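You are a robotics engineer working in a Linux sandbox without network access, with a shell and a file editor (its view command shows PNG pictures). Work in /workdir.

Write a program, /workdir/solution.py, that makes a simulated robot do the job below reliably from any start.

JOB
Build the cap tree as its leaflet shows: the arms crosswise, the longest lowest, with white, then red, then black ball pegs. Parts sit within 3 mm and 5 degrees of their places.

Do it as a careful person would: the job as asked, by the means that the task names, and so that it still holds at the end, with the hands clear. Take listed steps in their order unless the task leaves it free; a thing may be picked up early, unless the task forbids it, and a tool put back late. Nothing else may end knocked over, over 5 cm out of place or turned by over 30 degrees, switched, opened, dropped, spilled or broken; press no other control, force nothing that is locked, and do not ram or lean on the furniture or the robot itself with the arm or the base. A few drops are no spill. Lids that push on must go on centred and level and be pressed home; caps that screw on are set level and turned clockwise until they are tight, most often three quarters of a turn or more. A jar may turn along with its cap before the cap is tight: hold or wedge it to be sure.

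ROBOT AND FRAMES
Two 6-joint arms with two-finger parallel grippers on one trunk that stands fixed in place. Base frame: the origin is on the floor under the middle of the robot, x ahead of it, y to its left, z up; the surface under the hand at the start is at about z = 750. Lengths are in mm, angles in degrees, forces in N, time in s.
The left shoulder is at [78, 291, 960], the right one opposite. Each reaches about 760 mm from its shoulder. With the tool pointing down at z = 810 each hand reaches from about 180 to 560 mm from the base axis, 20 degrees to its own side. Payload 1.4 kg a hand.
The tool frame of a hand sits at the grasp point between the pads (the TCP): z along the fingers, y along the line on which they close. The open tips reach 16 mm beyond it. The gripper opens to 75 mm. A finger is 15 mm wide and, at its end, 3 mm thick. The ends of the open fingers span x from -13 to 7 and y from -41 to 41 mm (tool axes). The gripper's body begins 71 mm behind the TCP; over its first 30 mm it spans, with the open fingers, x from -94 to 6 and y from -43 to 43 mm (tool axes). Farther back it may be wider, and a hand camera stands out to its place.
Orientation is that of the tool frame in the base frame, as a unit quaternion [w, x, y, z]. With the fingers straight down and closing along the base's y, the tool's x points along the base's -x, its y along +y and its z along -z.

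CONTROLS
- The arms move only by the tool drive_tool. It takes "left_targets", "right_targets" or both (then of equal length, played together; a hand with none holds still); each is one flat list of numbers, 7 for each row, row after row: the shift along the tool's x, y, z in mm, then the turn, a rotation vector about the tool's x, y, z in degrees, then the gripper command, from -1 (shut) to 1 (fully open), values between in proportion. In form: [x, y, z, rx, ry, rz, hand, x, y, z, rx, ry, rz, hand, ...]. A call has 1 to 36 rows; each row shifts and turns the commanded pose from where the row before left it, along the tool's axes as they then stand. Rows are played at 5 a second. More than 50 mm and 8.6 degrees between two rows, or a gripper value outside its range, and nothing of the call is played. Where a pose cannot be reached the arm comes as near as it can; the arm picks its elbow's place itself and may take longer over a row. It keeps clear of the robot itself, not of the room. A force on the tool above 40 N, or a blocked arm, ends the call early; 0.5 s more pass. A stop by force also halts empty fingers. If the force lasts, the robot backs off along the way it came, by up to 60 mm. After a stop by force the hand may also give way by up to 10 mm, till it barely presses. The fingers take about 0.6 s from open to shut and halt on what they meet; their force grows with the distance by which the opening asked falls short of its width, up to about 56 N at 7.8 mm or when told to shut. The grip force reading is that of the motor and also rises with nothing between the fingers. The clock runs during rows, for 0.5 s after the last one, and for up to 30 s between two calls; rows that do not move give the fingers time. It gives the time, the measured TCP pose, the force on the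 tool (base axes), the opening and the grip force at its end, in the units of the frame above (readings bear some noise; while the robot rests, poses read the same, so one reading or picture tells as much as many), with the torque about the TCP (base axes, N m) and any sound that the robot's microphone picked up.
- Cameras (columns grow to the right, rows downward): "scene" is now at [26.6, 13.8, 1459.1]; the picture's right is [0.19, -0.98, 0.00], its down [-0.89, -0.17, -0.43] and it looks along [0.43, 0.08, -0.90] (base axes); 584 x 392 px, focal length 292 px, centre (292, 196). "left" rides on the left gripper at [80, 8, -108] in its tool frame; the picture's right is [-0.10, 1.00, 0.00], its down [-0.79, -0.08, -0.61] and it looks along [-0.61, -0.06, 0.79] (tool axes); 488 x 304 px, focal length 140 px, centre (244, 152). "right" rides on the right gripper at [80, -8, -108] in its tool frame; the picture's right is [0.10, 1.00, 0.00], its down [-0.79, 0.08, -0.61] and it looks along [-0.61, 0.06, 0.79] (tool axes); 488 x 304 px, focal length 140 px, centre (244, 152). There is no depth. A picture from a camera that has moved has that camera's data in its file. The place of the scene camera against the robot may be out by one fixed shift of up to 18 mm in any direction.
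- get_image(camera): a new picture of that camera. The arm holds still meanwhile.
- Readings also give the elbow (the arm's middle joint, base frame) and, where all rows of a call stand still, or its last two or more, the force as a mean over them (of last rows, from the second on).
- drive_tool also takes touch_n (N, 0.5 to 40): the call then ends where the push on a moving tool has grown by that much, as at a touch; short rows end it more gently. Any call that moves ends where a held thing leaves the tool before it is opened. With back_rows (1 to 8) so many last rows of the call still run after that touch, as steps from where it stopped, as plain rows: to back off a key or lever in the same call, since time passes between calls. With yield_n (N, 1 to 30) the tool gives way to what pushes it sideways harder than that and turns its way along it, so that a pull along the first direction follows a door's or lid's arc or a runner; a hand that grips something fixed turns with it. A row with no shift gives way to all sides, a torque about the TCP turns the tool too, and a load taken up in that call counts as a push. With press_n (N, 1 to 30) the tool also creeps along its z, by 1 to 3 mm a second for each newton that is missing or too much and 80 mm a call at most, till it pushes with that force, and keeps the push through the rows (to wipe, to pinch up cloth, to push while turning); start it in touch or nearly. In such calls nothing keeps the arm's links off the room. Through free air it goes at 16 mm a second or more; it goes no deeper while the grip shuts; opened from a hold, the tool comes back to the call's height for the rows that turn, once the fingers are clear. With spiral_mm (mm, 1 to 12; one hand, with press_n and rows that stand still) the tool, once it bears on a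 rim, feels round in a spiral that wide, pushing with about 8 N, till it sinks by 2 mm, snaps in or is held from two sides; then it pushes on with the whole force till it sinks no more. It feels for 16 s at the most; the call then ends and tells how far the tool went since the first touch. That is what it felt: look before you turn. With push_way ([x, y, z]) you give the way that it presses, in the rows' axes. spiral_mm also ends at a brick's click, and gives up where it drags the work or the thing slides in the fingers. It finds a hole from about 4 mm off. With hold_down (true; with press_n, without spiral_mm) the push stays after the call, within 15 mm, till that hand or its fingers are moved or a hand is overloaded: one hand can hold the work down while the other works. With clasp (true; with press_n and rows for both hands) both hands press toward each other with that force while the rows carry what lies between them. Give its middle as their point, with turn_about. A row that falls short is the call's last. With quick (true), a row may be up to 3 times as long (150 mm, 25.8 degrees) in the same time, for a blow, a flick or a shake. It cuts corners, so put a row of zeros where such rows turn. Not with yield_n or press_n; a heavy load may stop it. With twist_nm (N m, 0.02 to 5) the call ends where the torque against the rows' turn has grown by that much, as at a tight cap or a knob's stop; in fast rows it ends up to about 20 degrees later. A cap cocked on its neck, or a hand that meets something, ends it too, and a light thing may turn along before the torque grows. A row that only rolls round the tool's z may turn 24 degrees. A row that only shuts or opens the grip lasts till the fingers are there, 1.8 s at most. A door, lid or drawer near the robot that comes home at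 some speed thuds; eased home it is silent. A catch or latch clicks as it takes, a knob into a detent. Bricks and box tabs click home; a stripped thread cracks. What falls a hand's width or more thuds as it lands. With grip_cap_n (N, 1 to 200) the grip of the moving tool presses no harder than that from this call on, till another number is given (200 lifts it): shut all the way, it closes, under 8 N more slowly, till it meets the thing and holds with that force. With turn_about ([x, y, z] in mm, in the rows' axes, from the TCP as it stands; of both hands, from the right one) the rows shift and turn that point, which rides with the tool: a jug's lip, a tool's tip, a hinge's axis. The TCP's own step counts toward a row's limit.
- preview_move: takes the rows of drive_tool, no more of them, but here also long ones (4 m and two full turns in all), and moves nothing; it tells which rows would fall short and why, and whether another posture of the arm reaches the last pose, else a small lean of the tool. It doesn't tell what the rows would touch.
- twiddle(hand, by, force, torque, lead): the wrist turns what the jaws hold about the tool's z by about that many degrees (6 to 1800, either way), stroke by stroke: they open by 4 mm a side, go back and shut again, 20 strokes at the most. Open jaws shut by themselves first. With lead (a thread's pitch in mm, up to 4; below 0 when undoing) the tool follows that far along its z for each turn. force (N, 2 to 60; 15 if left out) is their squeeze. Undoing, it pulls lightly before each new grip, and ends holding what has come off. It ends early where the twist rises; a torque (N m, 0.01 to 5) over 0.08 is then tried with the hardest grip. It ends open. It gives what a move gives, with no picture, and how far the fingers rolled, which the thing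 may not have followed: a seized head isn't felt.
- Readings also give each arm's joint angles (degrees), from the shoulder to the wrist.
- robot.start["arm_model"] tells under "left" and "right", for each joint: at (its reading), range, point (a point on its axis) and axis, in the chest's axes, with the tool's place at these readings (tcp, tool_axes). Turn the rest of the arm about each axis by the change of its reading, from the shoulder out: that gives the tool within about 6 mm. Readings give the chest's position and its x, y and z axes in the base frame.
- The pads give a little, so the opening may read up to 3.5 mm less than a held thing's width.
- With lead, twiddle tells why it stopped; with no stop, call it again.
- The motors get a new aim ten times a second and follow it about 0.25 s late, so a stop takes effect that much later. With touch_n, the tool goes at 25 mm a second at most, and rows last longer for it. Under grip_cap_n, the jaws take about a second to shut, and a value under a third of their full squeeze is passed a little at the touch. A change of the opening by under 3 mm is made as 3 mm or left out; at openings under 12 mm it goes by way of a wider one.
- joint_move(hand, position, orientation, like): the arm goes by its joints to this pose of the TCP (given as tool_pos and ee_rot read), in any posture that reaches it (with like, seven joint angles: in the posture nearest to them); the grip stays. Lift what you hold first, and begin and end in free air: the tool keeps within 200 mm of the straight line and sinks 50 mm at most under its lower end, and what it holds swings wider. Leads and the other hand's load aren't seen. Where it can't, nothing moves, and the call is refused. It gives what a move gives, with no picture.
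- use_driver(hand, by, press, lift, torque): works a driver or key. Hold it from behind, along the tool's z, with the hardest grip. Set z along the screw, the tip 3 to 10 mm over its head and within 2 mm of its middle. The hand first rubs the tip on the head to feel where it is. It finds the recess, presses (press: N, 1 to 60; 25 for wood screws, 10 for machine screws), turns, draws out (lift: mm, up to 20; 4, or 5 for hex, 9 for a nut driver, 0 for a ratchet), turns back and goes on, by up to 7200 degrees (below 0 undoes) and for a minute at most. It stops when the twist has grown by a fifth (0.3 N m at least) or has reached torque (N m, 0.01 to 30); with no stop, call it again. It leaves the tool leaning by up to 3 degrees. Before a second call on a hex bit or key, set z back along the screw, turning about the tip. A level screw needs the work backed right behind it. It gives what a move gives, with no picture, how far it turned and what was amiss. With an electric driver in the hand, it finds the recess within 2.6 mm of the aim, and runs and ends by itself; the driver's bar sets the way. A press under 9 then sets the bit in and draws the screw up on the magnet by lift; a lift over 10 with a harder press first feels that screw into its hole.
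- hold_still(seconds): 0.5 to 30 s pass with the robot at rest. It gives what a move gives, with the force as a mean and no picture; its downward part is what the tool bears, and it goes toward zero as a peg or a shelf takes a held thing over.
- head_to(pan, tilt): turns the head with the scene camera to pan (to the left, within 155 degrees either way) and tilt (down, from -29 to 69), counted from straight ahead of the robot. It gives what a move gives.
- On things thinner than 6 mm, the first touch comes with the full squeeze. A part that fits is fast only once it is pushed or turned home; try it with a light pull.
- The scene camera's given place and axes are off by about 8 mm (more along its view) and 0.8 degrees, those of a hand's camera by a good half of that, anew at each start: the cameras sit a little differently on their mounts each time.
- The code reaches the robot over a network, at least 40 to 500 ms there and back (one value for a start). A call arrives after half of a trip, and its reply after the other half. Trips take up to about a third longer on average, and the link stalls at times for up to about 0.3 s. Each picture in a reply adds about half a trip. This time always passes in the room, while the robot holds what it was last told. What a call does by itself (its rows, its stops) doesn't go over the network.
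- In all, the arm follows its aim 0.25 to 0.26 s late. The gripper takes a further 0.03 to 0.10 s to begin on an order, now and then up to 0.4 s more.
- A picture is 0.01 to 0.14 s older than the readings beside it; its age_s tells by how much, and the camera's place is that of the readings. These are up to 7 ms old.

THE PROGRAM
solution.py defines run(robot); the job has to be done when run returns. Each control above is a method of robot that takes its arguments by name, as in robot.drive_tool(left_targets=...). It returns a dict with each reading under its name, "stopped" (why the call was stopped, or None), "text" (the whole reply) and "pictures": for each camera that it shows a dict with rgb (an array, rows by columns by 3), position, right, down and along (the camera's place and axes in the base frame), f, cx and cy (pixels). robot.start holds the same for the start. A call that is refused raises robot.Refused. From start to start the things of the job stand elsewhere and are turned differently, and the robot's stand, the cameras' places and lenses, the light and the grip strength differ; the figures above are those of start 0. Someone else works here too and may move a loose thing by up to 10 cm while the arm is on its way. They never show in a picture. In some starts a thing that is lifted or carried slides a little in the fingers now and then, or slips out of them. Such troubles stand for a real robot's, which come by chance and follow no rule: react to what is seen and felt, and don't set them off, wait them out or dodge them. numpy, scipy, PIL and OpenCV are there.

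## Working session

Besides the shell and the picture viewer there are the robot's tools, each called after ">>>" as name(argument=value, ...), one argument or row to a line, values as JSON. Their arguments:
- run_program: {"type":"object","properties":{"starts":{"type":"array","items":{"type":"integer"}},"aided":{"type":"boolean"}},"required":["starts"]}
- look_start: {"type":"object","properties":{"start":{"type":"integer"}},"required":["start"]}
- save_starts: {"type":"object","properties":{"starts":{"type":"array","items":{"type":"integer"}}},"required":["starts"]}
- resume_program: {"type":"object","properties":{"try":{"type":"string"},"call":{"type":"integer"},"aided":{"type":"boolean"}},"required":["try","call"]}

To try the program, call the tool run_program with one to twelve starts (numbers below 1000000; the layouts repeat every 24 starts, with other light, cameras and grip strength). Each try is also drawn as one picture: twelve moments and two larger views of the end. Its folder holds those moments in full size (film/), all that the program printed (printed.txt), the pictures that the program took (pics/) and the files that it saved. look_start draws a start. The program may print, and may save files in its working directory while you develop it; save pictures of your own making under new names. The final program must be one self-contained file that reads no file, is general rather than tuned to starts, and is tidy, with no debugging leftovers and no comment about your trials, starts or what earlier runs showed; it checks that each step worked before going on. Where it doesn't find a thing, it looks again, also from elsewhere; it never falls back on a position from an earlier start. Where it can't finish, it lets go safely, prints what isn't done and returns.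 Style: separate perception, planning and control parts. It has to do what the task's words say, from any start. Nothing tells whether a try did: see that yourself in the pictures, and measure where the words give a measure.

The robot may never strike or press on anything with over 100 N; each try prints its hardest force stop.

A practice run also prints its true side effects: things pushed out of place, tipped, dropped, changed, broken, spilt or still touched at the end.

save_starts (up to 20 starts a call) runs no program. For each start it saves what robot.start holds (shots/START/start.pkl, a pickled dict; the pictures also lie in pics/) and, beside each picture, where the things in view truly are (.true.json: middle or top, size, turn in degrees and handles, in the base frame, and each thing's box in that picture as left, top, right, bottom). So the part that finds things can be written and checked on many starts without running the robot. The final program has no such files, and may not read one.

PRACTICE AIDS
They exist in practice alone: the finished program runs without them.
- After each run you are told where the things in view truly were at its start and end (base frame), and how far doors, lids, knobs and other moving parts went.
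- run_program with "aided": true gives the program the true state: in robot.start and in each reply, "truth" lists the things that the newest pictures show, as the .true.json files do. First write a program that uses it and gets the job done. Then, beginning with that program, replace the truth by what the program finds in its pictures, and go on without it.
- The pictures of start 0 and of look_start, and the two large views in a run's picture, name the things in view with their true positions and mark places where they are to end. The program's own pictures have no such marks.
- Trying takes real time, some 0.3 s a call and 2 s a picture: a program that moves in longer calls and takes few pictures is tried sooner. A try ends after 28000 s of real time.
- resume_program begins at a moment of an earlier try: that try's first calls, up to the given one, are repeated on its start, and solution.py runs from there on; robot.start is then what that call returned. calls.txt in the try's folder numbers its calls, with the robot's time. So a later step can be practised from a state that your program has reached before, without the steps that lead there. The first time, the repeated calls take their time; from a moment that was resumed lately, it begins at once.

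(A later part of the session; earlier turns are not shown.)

View /workdir/m.png

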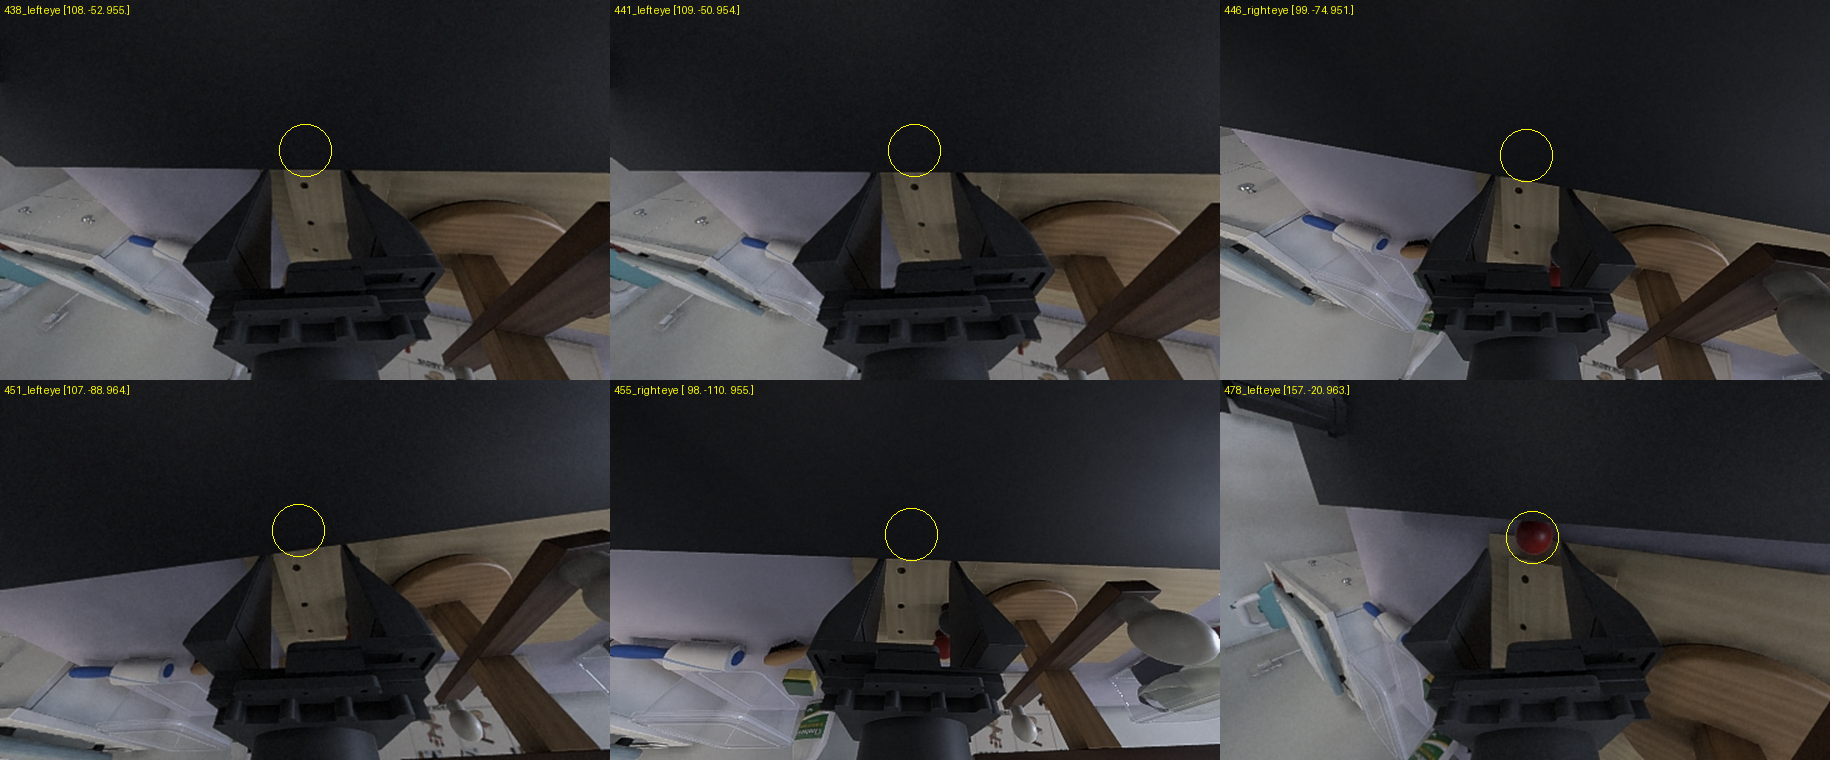

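```bash
cd /workdir && sed -n 186,300p src/h_plans.py; grep -n "def retreat" -A10 src/h_plans.py
```

```text
    def add(name, local, bearer):
        places.append(Place(name, foot, local, DEPTH[name.split()[-1]], bearer))
        return places[-1]

    for level, (arm, peg, cap) in enumerate(LEVELS):
        T = pose(rot((heading + 90 * level) * Z), (90 + 86 * level) * Z)
        crossbar = add(arm, T, post)
        post = add(cap, T @ pose(p=ARM_THICK * Z), post)
        for end in (1, -1):
            add(peg, T @ pose(p=[end * (ARM_LENGTH[arm] / 2 - HOLE_INSET), 0, ARM_THICK - PIN_LENGTH]), crossbar)
    return places


class Move:
    """One hand takes the body at `grip`, one of `grips`, and sets it at `place`, turned by `turn` (own frame).

    Without a turn, the hand pushes it there.
    """

    def __init__(self, cost, body=None, hand=None, grip=None, grips=None, place=None, turn=None):
        self.cost, self.body, self.hand, self.grip, self.grips = cost, body, hand, grip, grips
        self.place, self.turn = place, turn


class Planner:
    """Chooses hands and grips for one body, among the other bodies as they stand."""

    def __init__(self, belief, space, bodies, body, grips=None):
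        self.belief, self.space, self.body, self.others = belief, space, body, [b for b in bodies if b is not body]
        self.grips, self.turns = grips or GRIPS[body.name], turns(SYMMETRY[body.kind])
        self.rooms = {hand: Room(belief, space, self.others, hand, self.grips.opening) for hand in SIDE}
        rough = not grips and ROUGH_GRIPS.get(body.name)
        self.rough = rough and Planner(belief, space, bodies, body, rough)

    def access(self, hand, T, rise, wanted):
        """Cost (grip, turn) of having the hand on the body at pose T, for the `wanted` grips.

        It counts the joints' margin and the room around the hand (there, backed off, and risen),
        whether the hand's camera has the body in sight, and earlier trouble in such a posture.
        """
        cost = np.full((len(self.grips.poses), len(self.turns)), np.inf)
        at = (T @ self.turns)[None] @ self.grips.poses[wanted, None]
        stations = np.repeat(at[:, :, None], 3, 2)
        stations[:, :, 1, :3, 3] += self.grips.retreat(at, T)
        stations[:, :, 2, 2, 3] += rise
        q = self.belief.joints_for(hand, stations)
        margin, least = joint_margin(q).min(-1), 1.2 if self.body.parent in SIDE else 3
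        some = np.where(margin > least, (np.maximum(22 - margin, 0) / 12) ** 2, np.inf)
        reached = np.isfinite(some)
        if reached.any():
            room = self.rooms[hand]
            clear = room.clearance(q[reached].reshape(-1, 6)).reshape(-1, 3)
            some[reached] += (np.maximum(9 - clear.min(1), 0) / 4) ** 2 + np.clip(25 - clear[:, 1], 0, 25) / 30
            some[reached] += self.space.aversion(hand, at[reached])
            eyes = place_points(stations[reached][:, :2].reshape(-1, 4, 4), CAMERA_PLACE[None])[:, 0]
            some[reached] += 1.5 * room.cover(apply(T, self.body.shape.centre), eyes).reshape(-1, 2).sum(1)
        cost[wanted] = some
        return cost

    def take(self, hand, T=None, wanted=slice(None)):
        if T is None and self.body.parent in SIDE:
            return np.where((np.arange(len(self.turns)) == 0) & (hand == self.body.parent), 0, np.inf)[None]
        T = self.body.T if T is None else T
        return self.access(hand, T, lift_from(T), wanted)

    def least_take(self, T=None):
        """The cost of the easiest way to take the body, with a rough grip if need be."""
        cost = min((self.take(hand, T).min(1) + self.grips.hold).min() for hand in SIDE)
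        return min(cost, 1 + self.rough.least_take(T)) if self.rough and cost > 3 else cost

    def put(self, hand, place, wanted=slice(None)):
        """Like `take`, for setting the body down; with the grips' own costs."""
        skin = apply(place.T, self.body.shape.skin)
        own = self.grips.hold + self.grips.seat * (place.depth > 0) + 2 * max(18 - TRUNK.distance(skin).min(), 0)
        loose = [b for b in self.others if b.parent is None and b.kind not in ("board", "foot")]
        if any(norm(b.centre - place.T[:3, 3]) < 250 and b.distance(skin).min() < 3 for b in loose):
            own = own + HOPELESS
        return self.access(hand, place.T, place.depth + HOVER, wanted) + own[:, None]

    def _join(self, hand, take, put, place):
        """The cheapest move for these costs at both ends."""
        total = take.min(1) + put.min(1)
        j = total.argmin()
        first, last = self.turns[take[j].argmin()], self.turns[put[j].argmin()]
        return Move(total[j], self.body, hand, first @ self.grips.poses[j], self.grips, place, last @ inv(first))

    def direct(self, place):
        """The cheapest way to bring the body to the place in one grip."""
        takes = {hand: self.take(hand) for hand in SIDE}
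        return cheapest(self._join(hand, take, self.put(hand, place, take.min(1) < HOPELESS), place)
                        for hand, take in takes.items())

    def stops(self):
        """Free places where the body can wait: holes of the rack, then spots on the board and the table."""
        body, room, rng = self.body, self.rooms["left"], np.random.default_rng(0)
        board, lying = room.board, BLOBS[body.kind][3]
        if body.kind == "peg":
            holes = [Place(body.name, board, pose(p=[x, y, 10]), PIN_LENGTH) for x, y in RACK_HOLES]
            yield from (hole for hole in holes if room.distance(apply(hole.T, [body.shape.centre]))[0] > 32)
        here = inv(board.T) @ body.T
        for k in range(4000):
            heading, spot = rng.integers(24) * 15, rng.uniform([-140, -480], [120, 400])
            if body.kind == "arm" and k % 3 == 0:
                heading = np.degrees(np.arctan2(here[1, 0], here[0, 0])) + rng.normal(0, 8)
                spot = rng.normal(here[:2, 3], 70)
            R = rot(heading * Z) @ rot(lying * (body.kind == "peg" or rng.random() < 0.4) * Y)
            shadow = (body.shape.skin - body.shape.centre) @ R.T + [*spot, 0]
            outside = board.shape.distance(at_level(shadow[:, :2], 4.0))
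            on_board = (outside < -3).mean() > (0.8 if body.kind == "arm" else 0.999)
            on_rack = (board.shape.distance(at_level(shadow[:, :2], 22.0)) < 13).any()
            if not on_rack and (on_board or outside.min() > 10) and shadow[:, 0].min() > -170:
                middle = (shadow - body.shape.skin @ R.T)[0, :2]
                height = 8 * on_board - (np.vstack(body.shape.hulls) @ R.T)[:, 2].min()
                place = Place(body.name, board, pose(R, [*middle, height]))
53:    def retreat(self, tools, T):
54-        """The step back from the part at pose T, for tool poses (..., 4, 4)."""
55-        way = Z - (0 if self.steep else 2) * tools[..., :3, 2]
56-        return way / norm(way, axis=-1, keepdims=True) * STANDOFF * (0.6 if self.steep or aloft(T) else 1)
57-
58-    @classmethod
59-    def sift(cls, name, grips, opening, steep=False):
60-        """Those of the (pose, cost) grips in which only the pads touch the part."""
61-        body = Body(name, np.eye(4))
62-        G, hold = np.array([grip for grip, _ in grips]), np.array([cost for _, cost in grips])
63-        spheres = gripper_spheres(opening - JAW_ROOM)
```

```bash
cd /workdir && md5sum solution.py old/solution_final_037.py && python3 -m py_compile solution.py && echo compiled && wc -l solution.py && grep -nE "open\(|imwrite|imread|np\.load|np\.save|pickle|truth" solution.py | head
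```

```text
cc902c8188e53afdb8c6a364dd7b1c75  solution.py
cc902c8188e53afdb8c6a364dd7b1c75  old/solution_final_037.py
compiled
2955 solution.py
714:                self._open((hand, name), covariance)
716:        self._open(("scene", "mount"), spread(13, 1.0))
720:    def _open(self, key, covariance):
728:        self._open(body, np.zeros((6, 6)))
```

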